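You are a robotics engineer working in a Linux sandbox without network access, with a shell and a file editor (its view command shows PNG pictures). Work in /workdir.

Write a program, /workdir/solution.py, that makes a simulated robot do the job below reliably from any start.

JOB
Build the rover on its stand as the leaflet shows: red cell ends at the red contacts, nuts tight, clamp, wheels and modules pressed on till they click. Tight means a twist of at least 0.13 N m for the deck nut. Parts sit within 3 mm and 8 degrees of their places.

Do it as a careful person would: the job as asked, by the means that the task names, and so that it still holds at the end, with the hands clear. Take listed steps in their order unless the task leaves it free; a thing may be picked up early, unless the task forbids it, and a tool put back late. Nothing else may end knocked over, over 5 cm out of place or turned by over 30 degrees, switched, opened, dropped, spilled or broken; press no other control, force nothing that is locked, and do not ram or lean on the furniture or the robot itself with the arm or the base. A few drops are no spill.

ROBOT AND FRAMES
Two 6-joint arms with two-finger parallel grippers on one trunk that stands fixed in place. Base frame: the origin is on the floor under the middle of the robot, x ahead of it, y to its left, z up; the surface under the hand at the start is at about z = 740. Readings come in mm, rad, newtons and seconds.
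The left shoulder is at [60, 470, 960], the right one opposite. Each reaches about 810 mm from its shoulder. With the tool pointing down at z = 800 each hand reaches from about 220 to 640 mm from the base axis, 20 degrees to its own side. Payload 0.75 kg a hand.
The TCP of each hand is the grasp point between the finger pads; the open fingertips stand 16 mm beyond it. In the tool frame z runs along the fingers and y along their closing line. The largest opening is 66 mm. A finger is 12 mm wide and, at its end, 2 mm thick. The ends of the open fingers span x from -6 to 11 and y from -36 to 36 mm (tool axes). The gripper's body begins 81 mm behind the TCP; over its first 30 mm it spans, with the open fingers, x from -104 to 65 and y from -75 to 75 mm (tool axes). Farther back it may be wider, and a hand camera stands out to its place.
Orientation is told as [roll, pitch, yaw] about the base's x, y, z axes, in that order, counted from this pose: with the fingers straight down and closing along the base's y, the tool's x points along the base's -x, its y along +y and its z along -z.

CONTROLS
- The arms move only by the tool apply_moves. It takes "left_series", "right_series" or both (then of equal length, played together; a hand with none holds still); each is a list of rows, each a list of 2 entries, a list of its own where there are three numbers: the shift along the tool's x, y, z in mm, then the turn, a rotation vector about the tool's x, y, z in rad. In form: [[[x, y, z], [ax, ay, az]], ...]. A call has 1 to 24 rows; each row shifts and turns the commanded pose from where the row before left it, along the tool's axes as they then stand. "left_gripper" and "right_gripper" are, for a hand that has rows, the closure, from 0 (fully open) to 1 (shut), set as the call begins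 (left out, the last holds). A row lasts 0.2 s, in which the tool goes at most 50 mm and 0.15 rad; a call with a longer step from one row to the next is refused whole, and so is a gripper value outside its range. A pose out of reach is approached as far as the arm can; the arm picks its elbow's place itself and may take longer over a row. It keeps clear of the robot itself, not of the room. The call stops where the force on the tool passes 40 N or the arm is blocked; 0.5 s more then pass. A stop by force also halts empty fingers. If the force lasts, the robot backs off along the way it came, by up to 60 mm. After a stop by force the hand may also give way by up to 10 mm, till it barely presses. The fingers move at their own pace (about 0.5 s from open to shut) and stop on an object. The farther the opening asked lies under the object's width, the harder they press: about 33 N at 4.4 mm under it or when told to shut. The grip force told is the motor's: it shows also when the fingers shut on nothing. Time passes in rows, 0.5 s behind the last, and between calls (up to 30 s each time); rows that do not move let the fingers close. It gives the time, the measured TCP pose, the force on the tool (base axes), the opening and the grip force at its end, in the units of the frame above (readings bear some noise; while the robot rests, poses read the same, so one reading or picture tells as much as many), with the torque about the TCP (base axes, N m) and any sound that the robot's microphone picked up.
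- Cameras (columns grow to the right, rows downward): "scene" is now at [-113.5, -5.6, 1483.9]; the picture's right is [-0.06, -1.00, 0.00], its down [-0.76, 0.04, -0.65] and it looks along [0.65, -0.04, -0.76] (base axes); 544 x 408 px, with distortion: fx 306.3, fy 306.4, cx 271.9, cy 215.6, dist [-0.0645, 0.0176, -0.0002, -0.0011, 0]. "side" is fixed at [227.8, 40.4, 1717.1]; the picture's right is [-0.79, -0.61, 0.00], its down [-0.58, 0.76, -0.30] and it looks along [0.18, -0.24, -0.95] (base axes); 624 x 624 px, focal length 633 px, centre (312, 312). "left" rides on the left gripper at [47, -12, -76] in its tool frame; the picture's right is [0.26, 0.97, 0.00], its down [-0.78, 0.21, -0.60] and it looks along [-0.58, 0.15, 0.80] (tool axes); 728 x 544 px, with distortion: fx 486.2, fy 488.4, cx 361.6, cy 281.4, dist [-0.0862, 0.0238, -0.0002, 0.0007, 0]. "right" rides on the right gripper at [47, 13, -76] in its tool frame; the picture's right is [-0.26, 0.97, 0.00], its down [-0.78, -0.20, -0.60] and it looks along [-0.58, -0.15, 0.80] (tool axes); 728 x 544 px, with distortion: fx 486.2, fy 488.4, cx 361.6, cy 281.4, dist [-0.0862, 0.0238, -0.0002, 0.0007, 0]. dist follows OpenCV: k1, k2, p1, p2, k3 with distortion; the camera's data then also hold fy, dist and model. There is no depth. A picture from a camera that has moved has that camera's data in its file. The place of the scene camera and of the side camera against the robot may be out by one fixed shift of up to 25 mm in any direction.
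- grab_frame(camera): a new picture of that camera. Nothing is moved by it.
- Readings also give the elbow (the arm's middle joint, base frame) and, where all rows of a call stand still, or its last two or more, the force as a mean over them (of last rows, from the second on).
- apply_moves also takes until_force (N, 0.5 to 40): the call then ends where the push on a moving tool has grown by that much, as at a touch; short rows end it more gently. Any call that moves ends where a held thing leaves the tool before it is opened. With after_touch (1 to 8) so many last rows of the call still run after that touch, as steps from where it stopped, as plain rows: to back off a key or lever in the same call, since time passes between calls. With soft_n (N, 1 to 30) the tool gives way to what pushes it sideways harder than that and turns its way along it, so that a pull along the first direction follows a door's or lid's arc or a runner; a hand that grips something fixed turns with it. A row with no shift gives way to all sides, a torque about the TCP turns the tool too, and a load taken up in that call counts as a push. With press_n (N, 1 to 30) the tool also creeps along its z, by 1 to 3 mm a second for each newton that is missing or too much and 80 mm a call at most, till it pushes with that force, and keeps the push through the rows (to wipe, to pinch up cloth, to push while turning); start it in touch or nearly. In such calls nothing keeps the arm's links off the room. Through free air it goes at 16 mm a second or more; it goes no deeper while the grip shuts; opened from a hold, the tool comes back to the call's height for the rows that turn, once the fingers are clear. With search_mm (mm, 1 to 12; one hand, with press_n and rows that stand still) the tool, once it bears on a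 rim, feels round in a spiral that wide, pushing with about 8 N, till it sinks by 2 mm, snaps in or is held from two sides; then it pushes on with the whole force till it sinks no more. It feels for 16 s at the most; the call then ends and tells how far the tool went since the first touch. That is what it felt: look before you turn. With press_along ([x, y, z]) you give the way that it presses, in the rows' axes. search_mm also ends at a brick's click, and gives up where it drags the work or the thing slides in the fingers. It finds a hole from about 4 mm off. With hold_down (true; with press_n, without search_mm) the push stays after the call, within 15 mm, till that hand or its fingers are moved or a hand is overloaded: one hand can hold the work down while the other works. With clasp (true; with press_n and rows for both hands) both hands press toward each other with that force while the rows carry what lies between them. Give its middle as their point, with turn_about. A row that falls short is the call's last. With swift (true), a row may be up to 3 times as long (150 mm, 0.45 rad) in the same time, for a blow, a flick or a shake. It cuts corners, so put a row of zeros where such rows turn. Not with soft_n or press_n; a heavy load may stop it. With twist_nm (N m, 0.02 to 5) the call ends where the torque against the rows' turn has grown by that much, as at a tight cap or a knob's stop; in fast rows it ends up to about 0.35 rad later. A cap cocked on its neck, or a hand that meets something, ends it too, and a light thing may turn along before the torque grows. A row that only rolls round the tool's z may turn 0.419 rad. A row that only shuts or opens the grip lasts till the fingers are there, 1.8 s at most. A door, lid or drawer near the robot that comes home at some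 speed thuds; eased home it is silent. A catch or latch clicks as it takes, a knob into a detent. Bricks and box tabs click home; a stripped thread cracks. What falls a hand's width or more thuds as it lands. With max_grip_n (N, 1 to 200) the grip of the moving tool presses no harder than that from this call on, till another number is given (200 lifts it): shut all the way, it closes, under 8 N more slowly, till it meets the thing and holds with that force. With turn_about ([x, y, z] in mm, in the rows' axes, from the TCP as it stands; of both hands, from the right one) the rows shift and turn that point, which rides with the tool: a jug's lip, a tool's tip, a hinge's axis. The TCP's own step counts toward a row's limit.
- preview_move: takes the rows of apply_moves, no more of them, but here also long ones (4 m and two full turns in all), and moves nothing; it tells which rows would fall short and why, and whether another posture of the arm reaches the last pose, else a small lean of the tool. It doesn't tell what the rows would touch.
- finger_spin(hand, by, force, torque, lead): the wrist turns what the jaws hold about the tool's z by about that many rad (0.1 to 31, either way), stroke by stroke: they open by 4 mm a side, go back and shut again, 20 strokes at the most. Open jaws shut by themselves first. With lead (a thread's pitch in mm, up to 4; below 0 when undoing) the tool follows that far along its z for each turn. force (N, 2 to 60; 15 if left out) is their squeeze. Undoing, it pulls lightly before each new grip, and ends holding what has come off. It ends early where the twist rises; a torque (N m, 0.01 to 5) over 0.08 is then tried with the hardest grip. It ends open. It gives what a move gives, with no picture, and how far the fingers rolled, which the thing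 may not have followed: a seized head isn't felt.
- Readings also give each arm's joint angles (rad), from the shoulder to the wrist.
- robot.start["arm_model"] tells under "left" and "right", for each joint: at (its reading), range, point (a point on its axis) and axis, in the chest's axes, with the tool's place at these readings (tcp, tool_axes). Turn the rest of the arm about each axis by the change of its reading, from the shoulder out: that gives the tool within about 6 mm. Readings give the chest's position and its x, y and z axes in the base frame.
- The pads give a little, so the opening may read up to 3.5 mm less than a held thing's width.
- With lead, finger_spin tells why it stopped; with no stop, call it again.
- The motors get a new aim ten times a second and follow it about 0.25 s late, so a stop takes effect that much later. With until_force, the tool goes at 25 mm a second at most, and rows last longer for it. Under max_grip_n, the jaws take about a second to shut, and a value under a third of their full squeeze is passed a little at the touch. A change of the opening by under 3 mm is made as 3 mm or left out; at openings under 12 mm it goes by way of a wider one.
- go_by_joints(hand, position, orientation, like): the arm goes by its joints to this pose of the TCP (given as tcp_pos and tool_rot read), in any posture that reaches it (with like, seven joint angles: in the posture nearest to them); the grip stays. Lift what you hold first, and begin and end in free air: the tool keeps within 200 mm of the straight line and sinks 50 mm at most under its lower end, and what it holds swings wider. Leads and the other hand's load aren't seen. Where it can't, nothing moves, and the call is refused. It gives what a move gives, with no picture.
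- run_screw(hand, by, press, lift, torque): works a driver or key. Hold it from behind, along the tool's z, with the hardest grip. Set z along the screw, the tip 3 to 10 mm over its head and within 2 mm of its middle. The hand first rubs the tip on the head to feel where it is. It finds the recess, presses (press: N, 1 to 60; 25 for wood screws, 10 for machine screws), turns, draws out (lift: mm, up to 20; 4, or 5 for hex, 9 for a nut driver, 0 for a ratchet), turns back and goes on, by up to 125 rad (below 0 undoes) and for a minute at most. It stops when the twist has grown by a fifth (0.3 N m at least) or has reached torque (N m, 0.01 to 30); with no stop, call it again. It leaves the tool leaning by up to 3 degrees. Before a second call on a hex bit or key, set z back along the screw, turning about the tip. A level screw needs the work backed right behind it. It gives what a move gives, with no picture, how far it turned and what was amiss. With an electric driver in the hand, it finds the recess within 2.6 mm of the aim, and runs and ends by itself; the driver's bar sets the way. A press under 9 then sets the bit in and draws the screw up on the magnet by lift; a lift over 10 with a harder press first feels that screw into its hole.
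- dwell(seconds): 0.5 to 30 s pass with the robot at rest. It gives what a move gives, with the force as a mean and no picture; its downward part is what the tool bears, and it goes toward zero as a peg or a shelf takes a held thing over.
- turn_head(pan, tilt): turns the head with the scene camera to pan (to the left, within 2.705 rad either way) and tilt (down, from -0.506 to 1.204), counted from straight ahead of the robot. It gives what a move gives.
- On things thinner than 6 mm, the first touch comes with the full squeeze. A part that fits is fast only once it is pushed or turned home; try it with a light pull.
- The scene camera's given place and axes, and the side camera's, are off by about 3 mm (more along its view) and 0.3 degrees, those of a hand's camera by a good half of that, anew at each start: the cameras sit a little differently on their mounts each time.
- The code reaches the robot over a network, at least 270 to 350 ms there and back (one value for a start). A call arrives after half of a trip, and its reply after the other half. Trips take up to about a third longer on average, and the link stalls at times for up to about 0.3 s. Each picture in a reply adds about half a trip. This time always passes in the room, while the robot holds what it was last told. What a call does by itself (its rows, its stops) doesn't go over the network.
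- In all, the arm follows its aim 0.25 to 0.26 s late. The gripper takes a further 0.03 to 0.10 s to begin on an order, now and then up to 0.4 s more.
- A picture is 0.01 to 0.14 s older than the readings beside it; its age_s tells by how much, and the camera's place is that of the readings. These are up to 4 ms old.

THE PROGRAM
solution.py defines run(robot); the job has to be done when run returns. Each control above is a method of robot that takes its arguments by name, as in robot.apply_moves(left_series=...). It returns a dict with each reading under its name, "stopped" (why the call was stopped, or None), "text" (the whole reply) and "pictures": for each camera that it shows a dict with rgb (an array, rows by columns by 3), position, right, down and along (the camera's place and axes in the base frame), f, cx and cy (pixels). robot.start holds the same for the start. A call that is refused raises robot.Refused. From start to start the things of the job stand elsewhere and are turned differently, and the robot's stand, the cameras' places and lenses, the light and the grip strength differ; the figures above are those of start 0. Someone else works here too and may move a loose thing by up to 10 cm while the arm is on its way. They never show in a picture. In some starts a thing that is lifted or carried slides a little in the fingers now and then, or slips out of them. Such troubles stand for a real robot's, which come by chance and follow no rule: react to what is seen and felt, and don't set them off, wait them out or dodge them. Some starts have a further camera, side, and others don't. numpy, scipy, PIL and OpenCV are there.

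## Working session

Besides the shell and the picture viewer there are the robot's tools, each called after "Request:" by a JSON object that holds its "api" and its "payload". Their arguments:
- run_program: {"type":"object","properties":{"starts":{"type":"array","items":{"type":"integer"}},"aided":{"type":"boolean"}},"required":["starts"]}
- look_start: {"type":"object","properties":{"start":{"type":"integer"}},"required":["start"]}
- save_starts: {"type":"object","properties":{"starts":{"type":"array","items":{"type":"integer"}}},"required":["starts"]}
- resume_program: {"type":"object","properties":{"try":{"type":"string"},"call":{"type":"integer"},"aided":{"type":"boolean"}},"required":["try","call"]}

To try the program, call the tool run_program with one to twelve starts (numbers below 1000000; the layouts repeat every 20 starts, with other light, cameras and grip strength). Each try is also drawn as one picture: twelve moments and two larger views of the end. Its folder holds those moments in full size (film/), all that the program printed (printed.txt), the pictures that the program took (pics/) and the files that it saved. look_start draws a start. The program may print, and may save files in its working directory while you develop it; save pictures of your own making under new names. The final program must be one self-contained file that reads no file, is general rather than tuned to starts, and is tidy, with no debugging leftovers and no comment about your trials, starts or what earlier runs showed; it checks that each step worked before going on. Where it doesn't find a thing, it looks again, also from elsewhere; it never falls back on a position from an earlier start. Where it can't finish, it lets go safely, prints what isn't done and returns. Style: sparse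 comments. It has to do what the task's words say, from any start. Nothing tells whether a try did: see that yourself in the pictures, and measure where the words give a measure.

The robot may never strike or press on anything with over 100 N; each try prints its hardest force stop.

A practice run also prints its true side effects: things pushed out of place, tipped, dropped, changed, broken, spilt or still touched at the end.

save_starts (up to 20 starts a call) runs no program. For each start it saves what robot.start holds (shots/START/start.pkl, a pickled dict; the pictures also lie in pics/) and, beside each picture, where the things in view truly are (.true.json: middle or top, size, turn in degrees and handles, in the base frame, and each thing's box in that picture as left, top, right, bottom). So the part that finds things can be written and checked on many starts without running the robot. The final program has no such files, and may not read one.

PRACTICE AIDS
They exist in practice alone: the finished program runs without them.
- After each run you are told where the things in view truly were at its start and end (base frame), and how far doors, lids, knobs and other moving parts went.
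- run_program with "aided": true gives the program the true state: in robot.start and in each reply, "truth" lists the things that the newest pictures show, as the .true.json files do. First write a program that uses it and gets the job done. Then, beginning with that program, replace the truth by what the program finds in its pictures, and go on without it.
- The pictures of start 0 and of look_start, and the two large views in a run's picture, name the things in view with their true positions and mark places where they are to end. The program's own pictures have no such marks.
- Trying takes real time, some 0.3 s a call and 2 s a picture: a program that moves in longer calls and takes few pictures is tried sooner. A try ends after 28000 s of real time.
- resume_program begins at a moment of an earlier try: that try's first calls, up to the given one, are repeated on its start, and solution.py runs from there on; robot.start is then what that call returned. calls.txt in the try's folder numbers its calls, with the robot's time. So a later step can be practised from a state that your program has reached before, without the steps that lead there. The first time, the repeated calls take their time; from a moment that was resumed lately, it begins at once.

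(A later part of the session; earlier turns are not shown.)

```bash
cd /workdir && cat src/h_bench.py src/i_work.py
```

```text
# ---------------------------------------------------------------- looking and moving about

KIT = {DECK: 1, MOTOR: 2, CELL: 2, CONTROLLER: 1, DRIVER: 1, WHEEL: 2, RANGE: 1, CLAMP: 1, SOUNDER: 1, SPACER: 4, NUT: 4}
FRAME = Shape(box((-300, 185), (-700, 700), (700, 840), DARK) + sum([rod((60, 470 * s), (840, 1000), 95, DARK) for s in BOTH], []))


class Bench:
    """The two hands, and the things on the table as far as they have been seen."""

    def __init__(self, rig):
        self.rig, self.parts, self.views, self.active = rig, [], [], None
        self.finder, self.chassis = Finder(), Part(BODY, ORIGIN)
        self.cells = np.array([(x, y, 5.) for x in np.arange(-185, 161, 15) for y in np.arange(-435, 436, 15)])
        self.hands, self.top, self._relief = [], self.chassis, (None, None)

    def bodies(self, *but):
        held = {hand.load: hand.held for hand in self.hands if hand.load}
        return [(p.kind.shape, held.get(p, p.T)) for p in self.parts + [self.chassis] if p not in but]

    def relief(self, *but):
        base = self.hands[0].base
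        frame = pose((base[:3, 3] / 8).round() * 8, rz(round(heading(base[:, 0]) / .03) * .03))
        bodies = [(shape, pose((T[:3, 3] * 2).round() / 2, rotation(rotvec(T[:3, :3]).round(2))))
                  for shape, T in self.bodies(*but, *[hand.load for hand in self.hands])]
        behind = [apply(inv(self.finder.table) @ p.T, p.kind.shape.hull)[:, 0].max() - 162 for p in self.parts if abs(p.T[1, 3]) < 250]
        bodies += [(MAT, ORIGIN), (SURROUNDS, self.finder.table @ pose(round(max([0, *behind])) * EX)), (FRAME, frame)]
        key = b''.join(T.tobytes() for _, T in bodies)
        if key != self._relief[0]:
            self._relief = key, Relief(bodies)
        return self._relief[1]

    def begin(self):
        """Clears the head's view, finds the station, lets each hand find it too, and looks for the parts."""
        rig, start = self.rig, self.rig.robot.start
        self.hands = [Hand(arm, start['pictures'][arm.name], pose([-480, 0, -748])) for arm in rig.arms]
        for hand in self.hands:
            hand.arm.resume()
            hand.arm.slide([hand.idle], width=WIDEST)
        for pan, tilt in ((0, .95), (-.3, .8), (.3, .8)):
            rig.call('turn_head', pan=pan, tilt=tilt)
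            view = View(rig.picture('scene'))
            view.T = self.hands[0].base @ view.T
            station, score = rough_fit(BENCH, spread([100, 150, 3], [.005, .005, .25]), view)
            if score > .25:
                break
        else:
            raise Trouble('the station is not to be seen')
        for hand in self.hands:
            hand.base = inv(station) @ hand.base
        self.views = [self.find_station(hand, True) for hand in self.hands]
        seen_from = [hand.seen_at for hand in self.hands]
        self.survey()
        for hand, q in zip(self.hands, seen_from):
            hand.anchor = q, hand.tool(q) @ hand.mount

    def find_station(self, hand, first=False):
        for k in range(5):
            self.turn_to(np.array([-20, hand.side * (70 - 20 * k), 0]), 290 - 15 * k, [hand], rz(2. * k) @ [.1 * k, 0, -1])
            if k == 2:
                hand.unsettle(20.)
            view = self.look(hand, first or k > 1)
            if view.sure:
                return view
        raise Trouble(f'the {hand.arm.name} hand does not find the station')

    def use(self, hand):
        """Sends the other hand out of the way."""
        if self.active not in (None, hand):
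            self.rest(self.active)
        self.active = hand

    def rest(self, hand):
        self.go(hand, hand.tool(hand.idle))

    def go(self, hand, tool, pace=45.):
        if hand.arm.astray or hand.arm.played > 100 and not hand.load:
            hand.arm.resume()
        hand.arm.slide(plan_route(hand, self.relief(), tool), pace)
        if hand.arm.lag > .025:
            hand.arm.play_rows([], 3)
        if hand.arm.astray:
            raise Stopped(f'the {hand.arm.name} arm has not got where it was sent')

    def turn_to(self, point, distance, hands=None, along=-EZ):
        hand, tool = plan_look(hands or self.hands, self.relief(), point, distance, along)
        self.use(hand)
        if hand.arm.width < WIDEST - 3:
            hand.arm.open_to(WIDEST)
        self.go(hand, tool)
        return hand

    def track(self, shape, T, cov, slip, view, others):
        """Fits a thing that mostly stays put but may have slid; tells also whether it has."""
        fit = Fit(shape, T, cov, [view], others)
        if fit.share < .5 and fit.count > 80:
            slid = Fit(shape, T, cov + slip, [view], others)
            if slid.share > max(.33, 1.25 * fit.share):
                return slid, True
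        return fit, False

    def look(self, hand, first=False):
        """Takes a picture and finds from it where the hand truly is, and the rover, which has play on its stand."""
        view = hand.view(self.rig.picture(hand.arm.name))
        others = self.bodies() + self.finder.fixed[1:]
        if first:
            T = rough_fit(BENCH, hand.doubt(), view)[0]
            for _ in range(4):
                fit = Fit(STATION, T, hand.doubt() / 20, [view], others, tries=3000)
                T = fit.T
        else:
            fit, slid = self.track(MAT, ORIGIN, hand.doubt(), sliding(5, 200), view, others)
            for each in self.hands * slid:
                each.unsettle(5.)
        view.sure, view.fit = fit.share > (.42 if first else .3) and fit.count > 30, [fit]
        if view.sure:
            hand.learn(view, fit.T, fit.info)
        if view.sure or not first:
            self.follow_rover(hand, view)
        return view

    def follow_rover(self, hand, view):
        top, doubt, play = self.top, hand.doubt(), sliding(.4, 70)
        A = adjoint(inv(top.T))
        fit, slid = self.track(top.kind.shape, top.T, A @ (doubt + play) @ A.T, sliding(2, 70), view,
                               self.bodies(top) + self.finder.fixed)
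        view.fit.append(fit)
        view.amiss = fit.count > 150 and fit.share < .1
        if fit.count > 40 and fit.share > .25:
            play, seen, info = sliding(2, 70) if slid else play, fit.T @ inv(top.T), A.T @ fit.info @ A
            error = step(doubt @ np.linalg.solve(doubt + play, change(ORIGIN, seen)))
            hand.learn(view, error, info @ np.linalg.inv(np.eye(6) + play @ info))
            self.shift_rover(step(change(error, seen)))

    def shift_rover(self, motion):
        for part in [self.chassis] + [p for p in self.parts if p.seat]:
            part.T = motion @ part.T

    def cover(self, views):
        """How well each cell of the table has been seen."""
        seen = np.zeros(len(self.cells))
        for view in views:
            sight_ = self.cells - view.T[:3, 3]
            shown = np.all([view.shows(view.project(self.cells + d)) for d in 14 * np.r_[np.eye(3), -np.eye(3)[:2]]], 0)
            seen += shown * np.clip(2.5 * -unit(sight_)[:, 2] - 1.1, 0, 1) * np.clip((420 - norm(sight_)) / 130, 0, 1)
        return seen

    def scan(self, need, views, most, slant, least=.1):
        """Looks at the table till its cells have been seen as often as needed."""
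        near = np.exp(-.5 * (norm(self.cells[:, None] - self.cells) / 55) ** 2)
        aimed = np.zeros(len(self.cells))
        for _ in range(most):
            lack = near @ np.clip(need - self.cover(views), 0, 1) / near.sum(1).max() / (1 + 2 * aimed)
            if lack.max() < least:
                break
            k = (lack * (1 + 3 * (self.cells[:, 1] * self.active.side > -60) * (lack > least))).argmax()
            aimed += near[k]
            with suppress(Trouble):
                view = self.look(self.turn_to(self.cells[k], 235, along=rz(2.4 * len(views)) @ [slant, 0, -1]))
                views += [view] * bool(view.sure)
        return views

    def missing(self):
        return {kind: n for kind, count in KIT.items() if (n := count - sum(p.kind is kind for p in self.parts))}

    def recognise(self, views, least=.4):
        for view in views:
            self.finder.prepare(view, self.bodies())
        for kind, count in self.missing().items():
            self.parts += self.finder.search(kind, count, views, self.bodies(), least)

    def survey(self, kind=None):
        """Looks over the whole table, and again from elsewhere while parts (of a kind) are missing."""
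        views, self.views = self.views, []
        for need, most, slant, least in ((1.1, 18, .2, .45), (2.2, 12, .45, .33), (3.3, 10, .6, .2)):
            self.recognise(self.scan(need, views, most, slant), least)
            if kind not in self.missing() if kind else not self.missing():
                break
            if kind:
                self.finder.depth = 185

    def search_near(self, kind, place, views=()):
        """Looks for a part that is not where it was."""
        views, near = list(views), norm(self.cells - place * [1, 1, 0])
        for need, most in ((0, 0), (1.2 * (near < 45), 2), (1.5 * (near < 120), 5)):
            self.recognise(self.scan(need, views, most, .45, .02))
            if kind not in self.missing():
                return
        self.survey(kind)

    def review(self, part, view):
        """Corrects a lying part's pose by a new view; False if it isn't there."""
        finder, kind, others = self.finder, part.kind, self.bodies(part)
        finder.prepare(view, others)
        fit = Fit(kind.shape, part.T, spread(1., .025), [view], finder.fixed + others)
        stayed = finder.rate(kind, fit, [view]).merit > finder.FAINT and kind.off(fit.T, part.T)[0] < 2
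        views = finder.showing(kind, part.T, part.views, 2) * int(stayed) + [view]
        for earlier in views[:-1]:
            finder.prepare(earlier, others)
        found = [finder.identify(kind, view, part.T[:3, 3], views, others)]
        found.append(finder.rate(kind, finder.settle(kind, part.T, views, others), views))
        found[-1].weight *= 1.15
        best = max(found, key=lambda p: p.weight)
        note('review', kind.name, stayed, '%.2f' % best.merit, change(part.T, kind.nearest(best.T, part.T)))
        if best.merit < (finder.FAINT if stayed and best is found[-1] else finder.LEAST):
            return False
        T = kind.nearest(best.T, part.T)
        if kind is WHEEL:
            sides = [T, T @ pose(R=rx(PI))]
            T = max(sides, key=lambda T: sum(finder.evidence(v, *skin(kind.shape, T, v.T[:3, 3], 30)[:2]).sum() for v in views)
                    + 4 * T[:3, 2] @ part.T[:3, 2])
            note('sides', [[round(float(finder.evidence(v, *skin(kind.shape, T, v.T[:3, 3], 30)[:2]).sum())) for v in views] for T in sides], T[:3, 2])
        part.T = Fit(kind.shape, T, world_spread(T, [.25, .25, .1], .003), [view], finder.fixed + others).T
        part.views, part.merit = views, best.merit
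        return True


# ---------------------------------------------------------------- handling parts

feel_load_fits = []
THREAD, LEAD, TIGHT = 5., .8 / 2 / PI, .13
RESTS = (-28.5, 275., 8.), (*HOLDER, 16.)


class Moved(Trouble):
    """A part is not where it was taken to be."""


class Seat:
    """A part's place on its host (None: the chassis).

    The part comes in against `way`. Its `tip` may first touch `entry` mm before its place, and it is past all rims
    `inside` mm before it. It is pushed with up to `push` N, at a `slant` that keeps the rover from tipping. The
    `mark` is what it goes onto, as seen from the place. A nut stands `proud` by the thread still to be run down.
    """

    def __init__(self, kind, T, entry, tip, push, host=None, mark=None, way=EZ, slant=0 * EZ, inside=None):
        self.kind, self.T, self.entry, self.tip, self.push = kind, T, entry, tip, push
        self.host, self.mark, self.way, self.slant = host, mark, way, slant
        self.clicks, self.inside = push > 20, inside or max(entry - 2.5, .8)
        self.empty()

    def empty(self):
        self.part, self.done = None, False
        self.proud, self.idle, self.strokes = THREAD * (self.kind is NUT), [0.], 0


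class Handler(Bench):
    """Takes parts up and lays them down."""

    def __init__(self, rig):
        super().__init__(rig)
        self.shunned = []

    def steer(self, hand, tool, point=(0, 0, 10), way=EZ, levers=(15, 15), free=True, force=0 * EZ):
        """One small move toward a tool pose; errors along a way count less. A hand that gives way along it is free."""
        R = hand.base[:3, :3]
        along = np.outer(way @ R, way @ R)
        across = np.eye(3) - along
        weights = block_diag(across + .4 * along, levers[0] * across + levers[1] * along)
        hand.arm.nudge(hand.joints(tool), point, weights,
                       lambda shift: free or R @ shift @ way > 1 and norm(force) < 3, force @ R)

    def glide(self, hand, tool, pace=12., free=True):
        """A straight move at an easy pace."""
        here, before = hand.tool(), hand.arm.q
        parts = np.linspace(0, 1, 2 + int(norm(tool[:3, 3] - here[:3, 3]) / 15))[1:]
        hand.arm.slide([hand.joints(blend(here, tool, f)) for f in parts], pace)
        if free:
            hand.arm.learn(before, True)

    def opening(self, part, tool, width):
        """A wide opening that still clears the things around."""
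        relief = self.relief(part)
        for gap in (16, 12, 9, 7):
            if crowding(relief, tool[None], width, min(width + gap + 1, WIDEST))[0] < 0:
                return min(width + gap, WIDEST)
        return width + 5

    def back_off(self, hand, distance=45.):
        here = hand.tool()
        for lean in (0, .5, 1):
            tool = shifted(here, unit(-here[:3, 2] + lean * EZ) * distance)
            if strain(hand, tool[None])[0] < np.inf:
                return self.glide(hand, tool, 15., False)
        self.glide(hand, here @ pose([0, 0, -15]), free=False)

    def lose(self, part, views=()):
        """Forgets where a part is and looks for it."""
        self.parts.remove(part)
        self.search_near(part.kind, part.T[:3, 3], views)
        raise Moved(f'the {part.kind.name} was not where it should be')

    def approach(self, hand, part, G, width):
        """Brings the hand near a grasp, with two looks on the way. It opens to at least a width."""
        planned = part.T
        self.use(hand)
        if hand.arm.width < WIDEST - 3:
            hand.arm.open_to(WIDEST, 1)
        for back in (min(part.kind.girth / 4, 14) + 65, 32):
            tool = part.T @ G @ pose([0, 0, -back])
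            if back > 40:
                self.go(hand, tool if strain(hand, tool[None])[0] < np.inf else part.T @ G @ pose([0, 0, -40]))
            else:
                if crowding(self.relief(part), tool[None], WIDEST, WIDEST, 1)[0] > -2:
                    hand.arm.open_to(width, 1)
                self.glide(hand, tool, 20.)
            view = self.look(hand)
            if part.seat or part is self.chassis:
                continue
            if not self.review(part, view):
                self.shunned.append(part.T @ G)
                self.back_off(hand)
                self.lose(part, [view])
            distance, turn = part.kind.off(part.T, planned)
            if distance > 6 or turn > .15:
                self.back_off(hand, 25)
                raise Moved(f'the {part.kind.name} lay otherwise')

    def seize(self, hand, part, g, twist=0.):
        """Shuts the fingers on a part. One that lies askew to them by a twist is squared as they close."""
        grasps, arm = grasps_of(part.kind), hand.arm
        G = inv(part.T) @ spun(part.T @ grasps.poses[g], twist, apply(part.T, grasps.middle[g]))
        width, least = grasps.width[g], gape(grasps.width[g], twist)
        self.approach(hand, part, G, max(least, width + 16))
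        tool = part.T @ G
        if crowding(self.relief(part), tool[None], width, width + 4)[0] > 1.5:
            self.shunned.append(tool)
            raise Moved(f'no room round the {part.kind.name}')
        arm.open_to(self.opening(part, tool, least - 5), 1)
        self.glide(hand, tool @ pose([0, 0, -13]))
        for back in (8, 3.5, 0, 0, 0):
            if back or norm(change(hand.tool(), tool)[:3]) > .9:
                self.steer(hand, tool @ pose([0, 0, -back]), way=tool[:3, 2])
        note('at grasp', change(hand.tool(), tool), arm.force)
        arm.open_to(0, 4, max_grip_n=200)
        note('width', arm.width, width)
        if not width - 5 < arm.width < width + 2:
            arm.open_to(max(arm.width, width) + 10)
            self.back_off(hand)
            self.shunned.append(tool)
            if part.seat or part is self.chassis:
                raise Moved(f'the {part.kind.name} was not caught')
            self.lose(part)

    def take_up(self, hand, part, g, twist=0.):
        """Grips a part and notes how it sits in the hand, squared and centred by the fingers."""
        self.seize(hand, part, g, twist)
        middle, closing, width = part.kind.pinches[grasps_of(part.kind).pinch[g]]
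        grip = inv(hand.tool()) @ part.T
        R, centre = grip[:3, :3], apply(grip, middle)
        across = EY - R[:, 2] * R[1, 2] if part.kind.round or part.kind is DECK else R @ closing * np.sign(R[1] @ closing)
        R = swing(across, EY) @ R
        hand.load, hand.pinch = part, (centre * [1, 0, 1], width)
        hand.grip = hand.first_grip = pose(centre * [1, 0, 1] - R @ middle, R)

    def pick(self, part, move):
        hand, part.T = move.hand, move.start
        self.take_up(hand, part, move.grasp, move.twist)
        P = apply(part.T, part.kind.shape.points)
        self.glide(hand, shifted(hand.tool(), EZ * max(25, (self.relief().under(P, 3) - P[:, 2]).max() + 10)), 8., False)

    def feel_load(self, hand, view):
        """Finds in a view how the held part sits; it may have slid down between the fingers."""
        part, tool, width = hand.load, hand.tool(), hand.arm.width
        if width < hand.pinch[1] - 6:
            raise Stopped(f'the {part.kind.name} has left the fingers')
        gap = view.project(apply(tool, list(itertools.product((-6, 14), around(0, width / 2), (-6, 20)))))
        cv2.fillConvexPoly(view.free, cv2.convexHull(gap.astype(np.int32)), 1)
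        others = self.finder.fixed + self.bodies(part) + [(jaws(round(width)), tool)]
        A = adjoint(inv(hand.first_grip) @ pose(hand.pinch[0]))
        aside = .9 if len(hand.meetings) < 6 else .45
        tight, loose = spread([.6, aside, .6], [.006, .015, .006]), spread([3, aside, 3], [.012, .12, .012])
        T = tool @ hand.first_grip
        slides = [-d * EZ for d in (0, 5, 10, 15)] + [d * T[:3, 1] for d in (-9, -6, -3, 3, 6, 9) if part.kind is CLAMP]
        firm, *slid = (Fit(part.kind.shape, shifted(T, slide), A @ cov @ A.T, [view], others, worth=60)
                       for slide, cov in [(0 * EZ, tight)] + [(slide, loose) for slide in slides])
        feel_load_fits[:] = [firm, *slid]
        slid = max(slid, key=lambda fit: fit.share - 4 / (fit.count + 1))
        note('load', firm.count, '%.2f %.2f' % (firm.share, slid.share), *[np.linalg.solve(A, change(tool @ hand.first_grip, f.T)) * [1, 1, 1, 1e3, 1e3, 1e3] for f in (firm, slid)])
        if slid.share - 4 / (slid.count + 1) > max(1.2 * firm.share + .04, .2):
            firm, hand.first_grip = slid, inv(tool) @ slid.T
        elif firm.count > 50 and firm.share > .35:
            hand.recentre(apply(inv(tool) @ firm.T @ inv(hand.first_grip), hand.pinch[0])[1])
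        hand.grip = inv(hand.tool()) @ firm.T

    def release(self, hand):
        part = hand.load
        part.T, part.views, hand.load = hand.held, [], None
        hand.arm.ease(wait=3, width=self.opening(part, hand.tool(), hand.pinch[1] - 2))
        self.back_off(hand, 40 + part.kind.girth / 4)
        hand.arm.open_to(WIDEST, 1)

    def set_down(self, hand, T):
        """Lays the held part down, to take it anew."""
        part = hand.load
        self.go(hand, shifted(T, 28 * EZ) @ inv(hand.grip), 35.)
        self.feel_load(hand, self.look(hand))
        tool = T @ inv(hand.grip)
        self.glide(hand, shifted(tool, 8 * EZ))
        for height in (4, 1, -1.5):
            self.steer(hand, shifted(tool, height * EZ), free=height > 2)
        hand.arm.ease()
        self.release(hand)
        view = self.look(hand)
        if not self.review(part, view):
            self.lose(part, [view])

    def put_back(self, hand):
        """Lays the held part where it came from or, if that is awkward or off the mat, on a free spot."""
        part, width, relief = hand.load, hand.pinch[1], self.relief()
        turns = [rz(yaw) @ part.kind.levelled(part.T)[:3, :3] for yaw in np.arange(12) * PI / 6]
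        places = [part.T] + [T for spot in parking_spots(relief, part.kind, [hand.shoulder])
                             for T in laid(relief, part.kind, spot, turns)]
        tools = np.array(places) @ inv(hand.grip)
        cost = np.minimum(strain(hand, tools), 50) + np.minimum(strain(hand, pose(28 * EZ) @ tools), 50)
        cost += 3 * np.maximum(crowding(relief, tools, width, width + 5), 0)
        cost[0] -= 6 if part.kind in (DECK, WHEEL, CELL) or relief.under(apply(part.T, part.kind.shape.hull)).min() > -1 else -6
        self.set_down(hand, places[cost.argmin()])

    def plan(self, part, goal, lift=30 * EZ, without=None):
        m = plan_carry(self.hands, self.relief(part, without), part.kind, part.T, goal, lift, self.shunned)
        note('plan', part.kind.name, *((m.hand.arm.name, m.final, plan_carry.note, m.twist, (m.start @ (G := grasps_of(part.kind).poses[m.grasp]))[:3, 2], (m.end @ G)[:3, 2], m.end[:3, 3], G[:3, 3]) if m else ()))
        return m

    def park(self, part):
        """Lays a part that is in the way on a free spot of the mat."""
        relief, kind = self.relief(), part.kind
        turns = [rz(yaw) @ kind.levelled(part.T)[:3, :3] for yaw in (0, .8, -.8, 1.6)]
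        for spot in parking_spots(relief, kind, [part.T[:3, 3]]):
            for T in laid(relief, kind, spot, turns)[:1]:
                if move := self.plan(part, T):
                    self.pick(part, move)
                    return self.set_down(move.hand, move.end)
        raise Trouble(f'the {kind.name} is in the way')

    def hold_in_place(self, part, way, hands=None):
        """The hand and the grasp that are best to push a part along a way."""
        grasps = grasps_of(part.kind)
        options = [(hand, *grasps.costs(hand, part.T, self.relief(part), way)) for hand in hands or self.hands]
        hand, costs, poses = min(options, key=lambda o: (o[1] + grasps.cost + grasps.weak).min())
        g = (costs + grasps.cost + grasps.weak).argmin()
        if costs[g] + grasps.weak[g] == np.inf:
            raise Trouble(f'no grasp reaches the {part.kind.name}')
        part.T = poses[g]
        return hand, g

    def haul(self, distance):
        """Pulls the station part of a distance nearer, by the foot of one of the chassis's front studs.

        An arm is strong only along its own reach, so it pulls on a slant. The other arm then makes up for that.
        """
        aside, force, off = -self.active.drift()[1, 3], 0., np.zeros(3)
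        way = np.array([-1, .5 if aside < 4 else -.5, 0])
        length = min(distance, max(distance / 2 + abs(aside), 20))
        hand, g = self.hold_in_place(self.chassis, length * way, [self.hands[int(way[1] < 0)]])
        self.seize(hand, self.chassis, g)
        arm, start = hand.arm, hand.tool()
        with suppress(Stopped):
            while -off[0] < length - 2 and force < 45 and norm(arm.force) < 35 and arm.lag < .1 and arm.width > 1.5:
                self.steer(hand, shifted(start, off + 4 * way), way=-unit(way), free=False, force=-force * EX)
                before, off = off, (hand.tool() - start)[:3, 3] * [1, 1, 0]
                force += np.clip(3.5 - (off - before) @ unit(way), -1, 2.5 if norm(arm.force) < 28 else 1)
                note('  haul', force, (hand.tool() - start)[:3, 3], change(start, hand.tool())[3:], arm.force, arm.width, (arm.command - arm.order_for(arm.q)) * 1e3, arm.torque)
            arm.ease()
        self.leave_station([hand], off)

    def push_back(self):
        """Slides the station toward where it stood; each hand takes one of the mat's emptied rests."""
        goals, widths = [], []
        for hand in self.hands:
            self.find_station(hand)
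        for hand, (x, y, width) in zip(self.hands, RESTS):
            tools = np.array([pose([x, y, 1.8], rz(s * PI / 2) @ DOWN) @ pose([-PAD_X, 0, -16]) for s in BOTH])
            tool, self.active = tools[strain(hand, tools).argmin()], hand
            self.go(hand, shifted(tool, 50 * EZ))
            self.look(hand)
            hand.arm.open_to(width + 18, 1)
            self.glide(hand, shifted(tool, 14 * EZ))
            for height in (7, 2.5, 0):
                self.steer(hand, shifted(tool, height * EZ))
            hand.arm.open_to(0, 4, max_grip_n=200)
            goals.append(apply(hand.drift(), hand.tool()[:3, 3]))
            widths.append(hand.arm.width)

        def lacks():
            return np.array([goal - hand.tool()[:3, 3] for hand, goal in zip(self.hands, goals)]) * [1, 1, 0]
        first, last, forces = lacks(), lacks(), np.full(2, 5.)
        with suppress(Stopped):
            while lacks()[:, 0].max() > 12 and forces.max() < 36:
                if any(abs(hand.arm.width - width) > 2.5 for hand, width in zip(self.hands, widths)):
                    break
                k = lacks()[:, 0].argmax()
                hand, lack = self.hands[k], lacks()[k]
                forces[k] += np.clip(1.5 - .5 * (last[k, 0] - lack[0]), -1, 1.5)
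                last[k] = lack
                lift = np.clip(3 + 2 * (goals[k][2] - hand.tool()[2, 3]), -6, 3)
                hand.arm.ease((forces[k] * unit(lack + 10 * EX) + lift * EZ) @ hand.base[:3, :3])
                note('  push', k, forces, lacks()[:, :2].ravel(), '%.1f' % hand.tool()[2, 3], hand.arm.force, '%.3f %.1f' % (hand.arm.lag, hand.arm.width))
        for hand in self.hands:
            hand.arm.ease()
        self.leave_station(self.hands, (first - lacks()).mean(0))

    def leave_station(self, hands, moved):
        """Takes hands off the station that they have moved, and finds it anew."""
        for hand in self.hands:
            hand.base = shifted(hand.base, -moved)
            hand.unsettle(8.)
        for hand in hands:
            hand.arm.open_to(hand.arm.width + 12)
            self.back_off(hand, 55)
        for hand in sorted(self.hands, key=lambda hand: hand is not self.active):
            self.find_station(hand)
        self.finder.table = hand.drift()
        note('hauled', *[change(ORIGIN, h.drift()) for h in self.hands])
```

```bash
cd /workdir && cat src/e_kit.py src/g_plan.py
```

```text
# ---------------------------------------------------------------- the kit

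GREY, GREEN, BLUE, RED, BLACK = (147, 149, 152), (83, 121, 102), (58, 88, 140), (188, 64, 60), (40, 40, 42)
WHITE, GOLD, STEEL, CREAM = (215, 213, 208), (200, 165, 80), (215, 215, 210), (222, 220, 212)
YELLOW, ORANGE, BRASS, PURPLE = (222, 182, 55), (225, 150, 58), (200, 165, 90), (85, 60, 130)
BOARD, NAVY, SLATE, DARK, CHIP = (55, 110, 77), (25, 45, 55), (45, 75, 115), (52, 50, 51), (60, 61, 65)
THREADED = (90, 90, 85)
BOTH = (-1, 1)
TABLE_Z, FLOOR_Z, MAT_X, MAT_Y = -8., 24.1, (-135.4, 133.4), 350.
STUDS = [(73.05, -34.), (73.05, 34.), (-73.05, -44.), (-73.05, 44.)]
CELL_SEATS = {-21.: -1, -57.: 1}
HOLDER = (19., -308.4)


def around(middle, half):
    return middle - half, middle + half


def disc(at, z, radius, colour):
    return rod(at, around(z, .04), radius, colour)


def socket(x, y, height, wall=2.):
    long_x = (x[0] - wall, x[1] + wall)
    return sum([box(long_x, (v, v + s * wall), (0, height), DARK) + box((u, u + s * wall), y, (0, height), DARK)
                for u, v, s in zip(x, y, BOTH)], [])


def stud(at, base):
    return (rod(at, (53.7 - base, 65.3 - base), 2.45, THREADED) + rod(at, (65.3 - base, 67.15 - base), 1.5, THREADED)
            + disc(at, 67.2 - base, 1.5, WHITE))


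def mat_solids():
    s = plate(MAT_X, around(0, MAT_Y), (TABLE_Z, 0), 10, GREY) + outline((-132.4, 130.1), around(0, 346.4), GOLD)
    fields = [(85.8, 112.1, -220.1, -110.5), (72.9, 109.3, -330.3, -294.7), (-4.3, 64.1, -267.3, -201.6),
              (.9, 33.2, -336.5, -280.7), (-114.4, -32, -277.3, -193.4), (47, 123.2, 111.2, 189.2),
              (-120.4, -82.1, 258.5, 322.2), (-120.4, -82.1, 195.5, 235.2)]
    for side in BOTH:
        fields += [(-51.2, 21.2, *around(side * 146.2, 26)), (-115.2, -62.9, *around(side * 142.1, 19.9))]
        for way in BOTH:
            s += box(around(-89 + way * 19.1, 2.4), around(side * 142.2, 11), (0, 4), DARK)
            s += rod((30.1 + way * 21, -234.3 + side * 19), (0, 14), 2.2, (110, 110, 105))
            for x in (65.2, 105.2):
                s += box(around(x + way * 10.9, 2.3), around(150.2 + side * 24, 4), (0, 5.8), DARK)
    s += sum([box(around(x, 4), around(275, 39.5), (0, 12.2), DARK) for x in (-28.5, 70)], [])
    s += socket(around(HOLDER[0], 5), around(HOLDER[1], 11), 7, 3)
    return s + sum([outline(f[:2], f[2:], WHITE) for f in fields], [])


def chassis_solids():
    z = FLOOR_Z
    s = plate((-83, 83), (-55, 55), (20.1, z), 8.4, BLUE) + plate((38.05, 50.05), (-18, 18), (z, 45.3), 2, BLUE)
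    for x in (1., 69.1):
        s += rod((x, 0), (z, 29), 2.6, STEEL) + disc((x, 0), z, 4.1, BLACK)
    for at in STUDS:
        s += rod(at, (z, 53.7), 2.35, BLUE) + stud(at, 0)
    for g in BOTH:
        s += box((-5.4, -2.5), (g * 26.5, g * 53.7), (z, 32.4), BLUE)
        s += box((58.5, 61.5), (g * 26.5, g * 53.7), (z, 32.4), BLUE)
        s += box((-2.5, 58.5), (g * 26.5, g * 29.6), (z, 37), BLUE)
        s += box((-2.5, 58.5), (g * 50.4, g * 53.7), (z, 29.2), BLUE)
        s += rod((44.05, g * 12), (45.3, 52.5), 2.4, BLUE)
        for x, red in CELL_SEATS.items():
            s += box(around(x, 12), (g * 33.1, g * 36.2), (z, 38.9), RED if g == red else BLACK)
            for way in BOTH:
                s += box(around(x + way * 10.9, 1.3), (g * 19, g * 29), (z, 34.4), BLUE)
    return s


def deck_solids():
    s = plate((-83, 83), (-55, 55), (-2, 0), 8, BOARD) + box(around(45, 3.6), around(-42.2, 3.6), (0, 1), CHIP)
    s += rod((-1, 0), (0, 22.1), 7.8, NAVY) + disc((-1, 0), 22.1, 7, WHITE)
    s += rod((-9, -34), (0, 4.9), 10, DARK) + disc((-9, -34), 4.9, 7.4, BOARD)
    for x, y, half_x, half_y, height in ((54.5, 0, 2.9, 21.4, 4.3), (31.5, 0, 2.9, 25.4, 4.3), (1.5, 33, 2.9, 9.4, 4.3),
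                                         (-19.5, 33, 2.9, 13.4, 4.3), (-61, 0, 4.4, 10.4, 5.8)):
        s += socket(around(x, half_x), around(y, half_y), height)
    return s + sum([disc(at, 0, 3.1, DARK) for at in STUDS], [])


def module_solids(half_x, half_y, rows, long_row, short_row, colour):
    return (plate(around(0, half_x), around(0, half_y), (-1.5, 0), 1.5, colour)
            + box(around(-rows, 2.5), around(0, long_row), (-13.5, -1.5), DARK)
            + box(around(rows, 2.5), around(0, short_row), (-13.5, -1.5), DARK))


class Kind:
    """A sort of part. A round one has its axis along z.

    rests: the part's directions that can point up when it lies on the table; the usual ones first.
    pinches: middle, closing direction and width of each way to hold it; the weak ones only serve to carry it.
    flips: turns that leave it as it was.
    """

    def __init__(self, name, shape, colour, rests, pinches, flips=(), round_=False, weak=()):
        self.name, self.shape, self.colour, self.round = name, shape, colour, round_
        self.rests = [unit(np.array(r, float)) for r in rests]
        self.pinches, self.firm, self.flips = [*pinches, *weak], len(pinches), [np.eye(3), *flips]
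        self.size, self.girth = norm(shape.hull).max(), np.median(np.ptp(shape.hull, axis=0))

    def alike(self, T, spins=24):
        """The poses that put the part just where T does."""
        turns = [np.eye(3)]
        if self.round:
            level = heading(T[2, :2]) if norm(T[2, :2]) > .02 else -heading(T[:2, 0]) * np.sign(T[2, 2])
            turns = [rz(level + a) for a in np.arange(spins) * 2 * PI / spins]
        return np.array([T @ pose(R=R @ F) for R in turns for F in self.flips])

    def nearest(self, T, like):
        """The pose alike to T that is turned least from another."""
        poses = [T @ pose(R=F) for F in self.flips]
        if self.round:
            poses = [pose(P[:3, 3], swing(like[:3, 2], P[:3, 2]) @ like[:3, :3]) for P in poses]
        return max(poses, key=lambda P: np.trace(P[:3, :3].T @ like[:3, :3]))

    def levelled(self, T):
        """The pose turned the least so that the part can rest in it."""
        rest = max([F @ r for r in self.rests for F in self.flips], key=lambda r: r @ T[2, :3])
        if self.round and abs(rest[2]) < .99:
            rest = rz(heading(T[2, :2])) @ rest
        return pose(T[:3, 3], swing(T[:3, :3] @ rest, EZ) @ T[:3, :3])

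    def off(self, T, goal):
        """Distance and angle between two poses of the part."""
        d = change(self.nearest(goal, T), T)
        return norm(d[:3]), norm(d[3:])


MAT, CHASSIS = Shape(mat_solids()), Shape(chassis_solids())
STATION = Shape(mat_solids() + chassis_solids())
TABLE = Shape(box((-203, 600), (-900, 900), (-38, TABLE_Z), GREEN))
BENCH = Shape(mat_solids() + chassis_solids(), box((-200, 165), (-430, 430), (-20, TABLE_Z), GREEN))
STAND = Shape(box((-42, 77), (-45, 45), (0, 20), BLACK))
SURROUNDS = Shape([(BOX, np.array([165., 0, TABLE_Z]) + ry(.3) @ [80, 0, 170], ry(.3), np.array([80., 250, 170]), WHITE)]
                  + box((168, 330), (255, 600), (TABLE_Z, 45), DARK) + box((200, 330), (-600, -255), (TABLE_Z, 45), DARK))

BODY = Kind('chassis', CHASSIS, BLUE, [EZ], [((*at, 33), EX, 4.7) for at in STUDS[2:]])
MOTOR = Kind('motor', Shape(box((-26, 14), (-10, 10), (-11, 11), YELLOW) + rod((0, 0), (-17.3, -8), 4.9, YELLOW, 'y')
                            + rod((0, 0), (-27.8, -16), 3, WHITE, 'y'),
                            rod((0, 0), (-42.3, -26), 9.9, STEEL, 'x') + rod((0, 0), (-46.2, -42.3), 9.9, DARK, 'x'), 1.2),
             YELLOW, [EZ, -EZ, -EY], [((x, 0, z), EY, 20) for x in (-12, -2) for z in (-7.5, -5, 0, 5, 7.5)]
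             + [((-18, 0, 0), EZ, 22)])
WHEEL = Kind('wheel', Shape(rod((0, 0), (-8, 8), 25.9, DARK) + disc((0, 0), 8, 20, CREAM) + disc((0, 0), -8, 20, CREAM)
                            + disc((0, 0), 8.05, 4, GREY) + disc((0, 0), -8.05, 7, (235, 130, 85)), bevel=1.5),
             DARK, [EX, EZ, -EZ], [((0, 0, 0), EY, 51.5)], round_=True)
CELL = Kind('cell', Shape(rod((0, 0), (-32.3, 21), 9, ORANGE) + rod((0, 0), (21, 32.3), 9, RED)
                          + disc((0, 0), 32.3, 4.2, STEEL) + disc((0, 0), -32.3, 6.9, STEEL)),
            ORANGE, [EX, EZ, -EZ], [((0, 0, z), EY, 18) for z in (0, -8, 8)], round_=True)
CLAMP = Kind('clamp', Shape(plate((-7.05, 7.05), (-49.1, 49.1), (-5, 5), 3.4, CREAM)
                            + sum([disc((0, 12 * s), 5 * t, 2.9, DARK) for s in BOTH for t in BOTH], [])),
             CREAM, [EZ, EX], [((0, y, 0), EX, 14.1) for y in (0, -14, 14)] + [((0, 0, 0), EZ, 10)],
             [rx(PI), ry(PI), rz(PI)], weak=[((0, 34 * s, 0), EX, 14.1) for s in BOTH])
SPACER = Kind('spacer', Shape(rod((0, 0), (-17, 17), 6.5, BRASS) + sum([disc((0, 0), 17 * s, 3.3, (45, 30, 8)) for s in BOTH], [])),
              BRASS, [EZ, EX], [((0, 0, z), EY, 13) for z in (4, 10)], [rx(PI)], True)
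NUT = Kind('nut', Shape(rod((0, 0), (-4.1, 4.1), 10.9, DARK) + rod((0, 0), (-8, -4.1), 6.8, BRASS)
                        + sum([disc((0, 0), z, 2.8, (42, 32, 12)) for z in (-8, 4.1)], []), bevel=1.),
           DARK, [EZ, -EZ, EX], [((0, 0, z), EY, 21.8) for z in (0, 2)], round_=True)
DECK = Kind('deck', Shape(deck_solids()), BOARD, [EZ], [((-1, 0, 13), rz(a)[:, 0], 15.8) for a in np.arange(12) * PI / 12])
CONTROLLER = Kind('controller', Shape(
    module_solids(14, 26, 11.5, 25, 21, PURPLE) + box((-3.7, 3.7), (17, 25), (0, 3.2), STEEL)
    + box((-6.4, 6.4), (-24, -14.2), (0, 2.5), STEEL) + box(around(0, 4.4), around(2, 4.4), (0, 1), CHIP, PI / 4)),
    PURPLE, [EZ, -EZ, EX, -EX], [((0, 0, -3.5), EX, 28), ((0, 0, -1), EY, 52)])
DRIVER = Kind('driver', Shape(module_solids(13, 14, 10.5, 13, 9, RED) + box((-6.4, 6.4), (-2.5, 10.5), (0, 8.3), DARK)
                              + rod((0, -9), (0, 7), 2.9, WHITE)),
              RED, [EZ, EX, -EX, EY, -EY, -EZ], [((0, 0, -3.5), EX, 26), ((0, 0, -1), EY, 28)])
SOUNDER = Kind('sounder', Shape(rod((0, 0), (-6, 6), 11, CREAM) + rod((0, 0), (-11.5, -5), 6.9, DARK)
                                + disc((0, 0), 6, 6, GOLD) + disc((0, 0), 6.05, 1.8, DARK), bevel=1.),
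               CREAM, [EZ, EX, -EZ], [((0, 0, 0), EY, 22)], round_=True)
RANGE = Kind('range sensor', Shape(turned(plate((-11, 11), (-22.5, 22.5), (-1.6, 0), 1.8, SLATE), ry(PI / 2))
                                   + box((-7.4, .6), (-10, 10), (-25, -11), DARK)
                                   + sum([rod((13 * s, 0), (-11, -1.6), 8, STEEL, 'x') for s in BOTH], [])),
             SLATE, [EX, -EX, EZ], [((-.8, 0, 2), EY, 45)])


# ---------------------------------------------------------------- planning

PAD_X = 3.3
FINGER = np.array([[-81, -20, 20, 16, 36], [-60, -26, 33, 6, 29], [-45, -22, 27, 4.5, 24], [0, -7.5, 13.7, 0, 7.8],
                   [16, -2.4, 9, 0, 2]])
PALM = [((-21, 21), (-76, 76), (-112, -79)), ((-36, 32), (-36, 36), (-150, -104)), ((45, 65), (-23, 23), (-92, -73)),
        ((-114, -62), (-23, 23), (-143, -102)), ((-32, 32), (-32, 32), (-235, -150))]
DEPTHS = {6: 0., 10: .1, 13: .6, 15: 1.6}
HEADROOM = np.array([0, 1.2, 3, 4, 6, 12])
REGRASP, STRIDE = 4., PI / 28
Move = namedtuple('Move', 'hand grasp twist start end final')


def spaced(low, high, pitch):
    return np.linspace(low, high, int(np.ceil((high - low) / pitch)) + 1)


@lru_cache(maxsize=None)
def gripper(inner, outer):
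    """Points on the gripper while it opens from one width to another, and the relief layer that each is tried on."""
    rows = []
    for z in (16, 13, 10, 6, 2, -2, -7, -12, -20, -28, -36, -45, -53, -60, -70, -80):
        x0, x1, y0, y1 = (np.interp(z, FINGER[:, 0], column) for column in FINGER.T[1:])
        rows += [(x, side * y, z, 1 if z > -15 else 3) for x in spaced(x0, x1, 3.2 if z > -15 else 11)
                 for y in (y0 + inner / 2, y1 + outer / 2) for side in BOTH]
    for spans in PALM:
        P = np.array(list(itertools.product(*[spaced(*s, 22) for s in spans])))
        rows += [(*p, 4) for p in P[((P == P.min(0)) | (P == P.max(0))).sum(1) > 1]]
    rows = np.array(rows, np.float32)
    return rows[:, :3], rows[:, 3].astype(int)


@lru_cache(maxsize=None)
def jaws(width):
    """The ends of the two fingers, as stacks of boxes."""
    solids = []
    for z, side in itertools.product(range(-42, 16, 4), BOTH):
        x0, x1, y0, y1 = (np.interp(z, FINGER[:, 0], column) for column in FINGER.T[1:])
        solids += box((x0, x1), (side * (y0 + width / 2), side * (y1 + width / 2)), around(z, 2), BLACK)
    return Shape(solids)


def carried(tools, P):
    return P @ tools[:, :3, :3].transpose(0, 2, 1).astype(np.float32) + tools[:, None, :3, 3].astype(np.float32)


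def crowding(relief, tools, inner, outer, roomy=0):
    """How deep the gripper, with its margins, dips into things at each tool pose; negative where it is clear."""
    P, layer = gripper(round(inner), round(outer))
    dips = [np.zeros(0)]
    for first in range(0, len(tools), 500):
        X = carried(tools[first:first + 500], P)
        dips.append((relief.under(X, layer + roomy) + HEADROOM[layer + roomy] - X[..., 2]).max(1))
    return np.concatenate(dips)


def strain(hand, tools, spare=.03):
    """How awkward tool poses are for an arm; infinite out of its reach."""
    q, far = hand.arm.joints(inv(hand.base) @ tools)
    q = q - hand.bend(hand.arm.q)
    margin = np.minimum(q - LOW, HIGH - q)
    bent = q[:, 2] - CRANK
    cost = 9.4 * np.maximum(.95 - bent, 0) ** 2 + 110 * np.maximum(.62 - bent, 0) ** 2
    cost += .6 * (np.maximum(1 - margin / .25, 0) ** 2).sum(1)
    return np.where((margin.min(1) > spare) & (bent > .36 + 3 * spare) & (far > 250), cost, np.inf)


def sight(hand, tools):
    """The line from the camera to the fingertips."""
    return tools[..., :3, :3] @ unit(10 * EZ - hand.mount[:3, 3])


def gape(width, twist):
    """The least opening for a part that lies askew to the fingers by a twist."""
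    return min(width + 5 + (5 + 44 * abs(twist) if twist else 0), WIDEST)


class Grasps:
    """All the ways to hold a kind of part: tool poses in its frame."""

    def __init__(self, kind):
        scene, rows = Scene([(kind.shape, np.eye(4))]), []
        for n, (middle, closing, width) in enumerate(kind.pinches):
            tried = [(swing(EY, closing) @ rz(flip) @ ry(a), depth)
                     for flip in (0, PI) for a in np.arange(36) * PI / 18 for depth in DEPTHS]
            poses = np.array([pose(middle - R @ [PAD_X, 0, depth], R) for R, depth in tried])
            P, layer = gripper(round(width + 2), round(width + 6))
            gaps = [scene.distance(X, 5.) - 1.5 * (layer - 1) - .3 for X in carried(poses, P).astype(float)]
            rows += [(T, n, width, DEPTHS[depth]) for T, gap, (_, depth) in zip(poses, gaps, tried) if gap.min() > 0]
        self.poses, self.pinch, self.width, self.cost = (np.array(c) for c in zip(*rows))
        self.kind, self.middle = kind, np.array([kind.pinches[n][0] for n in self.pinch], float)
        self.weak = np.where(self.pinch < kind.firm, 0, np.inf)

    def costs(self, hand, T, relief=None, lift=30 * EZ, twist=0.):
        """The cost of each grasp on a part at T, and the like pose of the part that it is least for.

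        Without a relief the part is taken to lie in the open. With a twist the fingers turn it as they close.
        """
        alike = self.kind.alike(T)
        a, g = np.nonzero(alike[:, 2, :3] @ self.poses[:, :3, 2].T < -.42)
        pivots = alike[a, :3, 3] + np.einsum('nij,nj->ni', alike[a, :3, :3], self.middle[g])
        tools = spun(alike[a] @ self.poses[g], twist, pivots)
        cost = strain(hand, tools)
        for part in (.3, .6, 1) if twist else ():
            swept = carried(spun(alike[a], twist * part, pivots), self.kind.shape.points[::6])
            cost[(relief.under(swept, 2) > swept[..., 2] + 1.5).any(1)] = np.inf
        keep = cost < np.inf
        a, g, tools, cost = a[keep], g[keep], tools[keep], cost[keep]
        raised = tools.copy()
        raised[:, :3, 3] += lift
        cost = np.maximum(cost, .6 * strain(hand, raised)) + .5 * np.arccos(-tools[:, 2, 2].clip(-1, 1)) ** 2
        cost += np.arccos(-sight(hand, tools)[:, 2].clip(-1, 1)) ** 2 + 1.5 * tools[:, 2, 1] ** 2
        for width in np.unique(self.width[g]):
            k = np.flatnonzero((self.width[g] == width) & (cost < np.inf))
            if relief is None:
                P, layer = gripper(round(width), round(width + 6))
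                rim = np.union1d(ConvexHull(P).vertices, np.flatnonzero(P[:, 2] == 16))
                low = (tools[k, 2, :3] @ P[rim].T + tools[k, 2, 3:] - HEADROOM[layer[rim]]).min(1)
                cost[k[low < apply(T, self.kind.shape.hull)[:, 2].min()]] = np.inf
            else:
                clear = crowding(relief, tools[k], width, gape(width, twist)) < 0
                cost[k[~clear]] = np.inf
                cost[k[clear]] += np.clip(crowding(relief, tools[k[clear]], width, width + 9, 1) / 4, 0, 1)
        table = np.full((len(alike), len(self.poses)), np.inf)
        table[a, g] = cost
        return table.min(0), alike[table.argmin(0)]


grasps_of = lru_cache(maxsize=None)(Grasps)


def parking_spots(relief, kind, handy_for, most=7):
    """Empty spots of the mat, well apart, that lie near all of some points."""
    P = np.array([(x, y, 0.) for x in np.arange(-121, 120, 8) for y in np.arange(-336, 337, 8)])
    ring = np.array([(r * np.cos(a), r * np.sin(a), 0) for r in spaced(0, min(kind.size, 30), 6) for a in np.arange(24) * PI / 12])
    P = P[np.all([np.abs(relief.under(P[:, None] + ring, layer)).max(1) < .5 for layer in (0, 2)], 0)]
    cost = np.max([norm(P - point) for point in handy_for], 0)
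    cost += relief.under(P[:, None] + unit(ring) * (kind.size + 20), 3).mean(1) * 4
    spots = []
    while len(spots) < most and (cost < np.inf).any():
        spots.append(P[cost.argmin()])
        cost = np.where(norm(P - spots[-1]) < 50 + 12 * len(spots), np.inf, cost)
    return spots


def laid(relief, kind, spot, turns):
    """The poses, of some turns, in which a part lies on a spot of the mat with room all round it."""
    poses = [relief.dropped(kind.shape, pose(spot, R)) for R in turns]
    return [T for T in poses if max(np.abs(relief.under(apply(T, kind.shape.points), k)).max() for k in (0, 3)) < .5]


def plan_carry(hands, relief, kind, start, goal, lift, shunned=()):
    """The first move of the cheapest chain of grasps that takes a part to its goal.

    The clamp, being slender, may be taken askew where it can't be taken otherwise.
    """
    grasps = grasps_of(kind)

    def row(T, *more):
        costs, poses = zip(*[grasps.costs(hand, T, *more) for hand in hands])
        return np.concatenate(costs), np.concatenate(poses)
    own = np.tile(grasps.cost, len(hands))
    last, goals = row(goal, relief, lift)
    last += np.tile(grasps.weak, len(hands))
    twists = np.array([0, .25, -.25, .45, -.45, .65, -.65, .85, -.85] if kind is CLAMP else [0.])
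    first, starts = (np.array(c) for c in zip(*[row(start, relief, 30 * EZ, twist) for twist in twists]))
    first += (4 * (twists != 0) + 3 * np.abs(twists))[:, None]
    twists, starts, first = twists[first.argmin(0)], starts[first.argmin(0), np.arange(len(own))], first.min(0) + own
    turns = (starts @ np.tile(grasps.poses, (len(hands), 1, 1)))[:, :3, :3]
    for tool in shunned:
        first += 2 * np.exp(6 * ((turns * tool[:3, :3]).sum((1, 2)) - 3))
    if max(first.min(), last.min()) == np.inf:
        return None
    stops, fees = [], []
    if (first + last).min() > first.min() + last.min() + REGRASP + 1:
        spots = parking_spots(relief, kind, [hand.shoulder for hand in hands])
        for spot, (n, rest) in itertools.product(spots, enumerate(kind.rests)):
            yaws = np.arange(1 if kind.round and abs(rest[2]) > .99 else 18) * PI / 9
            stops += laid(relief, kind, spot, [rz(yaw) @ swing(rest, EZ) for yaw in yaws])
            fees += [REGRASP + .7 * n] * (len(stops) - len(fees))
    table, checked = np.array([row(T)[0] for T in stops]).reshape(len(stops), len(own)), {}
    while True:
        onward, stop_for, next_grasp = last, np.full(len(own), -1), None
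        for _ in range(3 * bool(stops)):
            next_grasp = (table + own + onward).argmin(1)
            through = table + ((table + own + onward).min(1) + fees)[:, None]
            stop_for = np.where(through.min(0) < last, through.argmin(0), -1)
            onward = np.minimum(through.min(0), last)
        k = (first + onward).argmin()
        if (first + onward)[k] == np.inf:
            return None
        chain = [stop_for[k]]
        while chain[-1] >= 0 and len(chain) < 4:
            chain.append(stop_for[next_grasp[chain[-1]]])
        fresh = [s for s in chain if s >= 0 and s not in checked]
        if not fresh:
            break
        for s in fresh:
            table[s], checked[s] = row(stops[s], relief)
    hand, g = divmod(k, len(grasps.poses))
    plan_carry.note = (first + onward)[k], len(chain) - 1
    return Move(hands[hand], g, twists[k], starts[k], goals[k] if chain[0] < 0 else checked[chain[0]][k], chain[0] < 0)


def plan_stroke(hands, relief, centre):
    """The hand, and the tool poses about a nut's centre, of the best clockwise stroke."""
    options, count = [], round(2 * PI / STRIDE)
    for hand, tilt, side, dip in itertools.product(hands, np.arange(0, 1.15, .1), BOTH, (4.2, 2.3)):
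        R = ry(side * tilt) @ DOWN
        grip = pose((2.4 * np.sin(tilt) - dip) * EZ - R @ [PAD_X - side * min(11 * tilt, PAD_X), 0, 16], R)
        tools = np.array([pose(centre, rz(-a)) @ grip for a in np.arange(count) * STRIDE])
        cost = strain(hand, tools)
        cost[crowding(relief, tools, 22, 29) > 0] = np.inf
        q = hand.arm.joints(inv(hand.base) @ tools)[0]
        open_ = (cost < np.inf) & (np.abs(q - np.roll(q, 1, 0)).max(1) < .45)
        for first in np.flatnonzero(open_ & ~np.roll(open_, 1)):
            k = (first + np.arange(np.argmin(np.roll(open_, -first)))) % count
            if len(k) > 3:
                options.append((2.5 / (len(k) - 1) / STRIDE + 2 * tilt + .3 * cost[k].mean() - .1 * side - .3 * dip, hand,
                                pose(-centre) @ tools[k]))
    if not options:
        raise Trouble('no way to turn a nut')
    return min(options, key=lambda o: o[0])[1:]


LOOKS = np.array([rz(lean) @ ry(tilt) @ rz(roll - lean) @ DOWN for tilt in np.arange(5) * .22
                  for lean in np.arange(16 if tilt else 1) * PI / 8 for roll in np.arange(12) * PI / 6])


def plan_look(hands, relief, point, distance, along=-EZ):
    """The hand and the tool pose that show a point best from a distance."""
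    options = []
    for hand in hands:
        tools = np.tile(np.eye(4), (len(LOOKS), 1, 1))
        aim = apply(hand.mount, np.array([0, .07, 1]) * distance)
        tools[:, :3, :3], tools[:, :3, 3] = LOOKS, point - LOOKS @ aim
        cost = strain(hand, tools) + 5 * np.arccos((LOOKS @ hand.mount[:3, 2] @ unit(along)).clip(-1, 1)) ** 2
        cost += .15 * np.abs(hand.arm.joints(inv(hand.base) @ tools)[0] - hand.arm.q).max(1)
        k = np.flatnonzero(cost < np.inf)
        cost[k[crowding(relief, tools[k], WIDEST, WIDEST, 1) > -15]] = np.inf
        options.append((cost.min(), hand, tools[cost.argmin()]))
    cost, hand, tool = min(options, key=lambda o: o[0])
    if cost == np.inf:
        raise Trouble('no pose to look from')
    return hand, tool


def plan_route(hand, relief, goal):
    """Joint angles to pass on the way to a tool pose, clear of everything."""
    def raised(T, height):
        inward = unit((hand.shoulder - T[:3, 3]) * [1, 1, 0])
        tools = np.array([shifted(T, height * EZ + pull * inward) for pull in (0, .3 * height, .7 * height, height)])
        return [hand.joints(T) for T in tools[strain(hand, tools) < np.inf][:1]] if height else []

    def dip(path):
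        q = np.vstack([np.linspace(a, b, 2 + int(np.abs(b - a) @ LEVER / 18)) for a, b in zip(path, path[1:])])
        tools = np.array([hand.tool(k) for k in q])
        dips = np.array([crowding(relief, tools, hand.arm.width, hand.arm.width, roomy) for roomy in (0, 1)])
        if hand.load:
            X = carried(tools, apply(hand.grip, hand.load.kind.shape.points[::4]))
            dips = np.maximum(dips, [(relief.under(X, layer) - X[..., 2]).max(1) for layer in (0, 3)])
        from_ends = [norm(tools[:, :3, 3] - tools[k, :3, 3]) + 60 * norm(q - q[k]) for k in (0, -1)]
        allowed = np.max([np.maximum(dips[:, [k]] + 1.5 - .25 * d, -14) for k, d in zip((0, -1), from_ends)], 0)
        return (dips - allowed).max()
    here, end, tried = hand.tool(), hand.joints(goal), []
    for up, down in sorted(itertools.product((0, 35, 80, 150), repeat=2), key=sum):
        path = [*raised(here, up), *raised(goal, down), end]
        tried.append((dip([hand.arm.q, *path]), path))
        if tried[-1][0] < 0:
            return path
    for via in (hand.idle, (hand.idle + end) / 2):
        path = [*raised(here, 80), via, *raised(goal, 80), end]
        tried.append((dip([hand.arm.q, *path]), path))
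    depth, path = min(tried, key=lambda t: t[0])
    if depth > 10:
        raise Trouble('no clear way for the arm')
    return path
```

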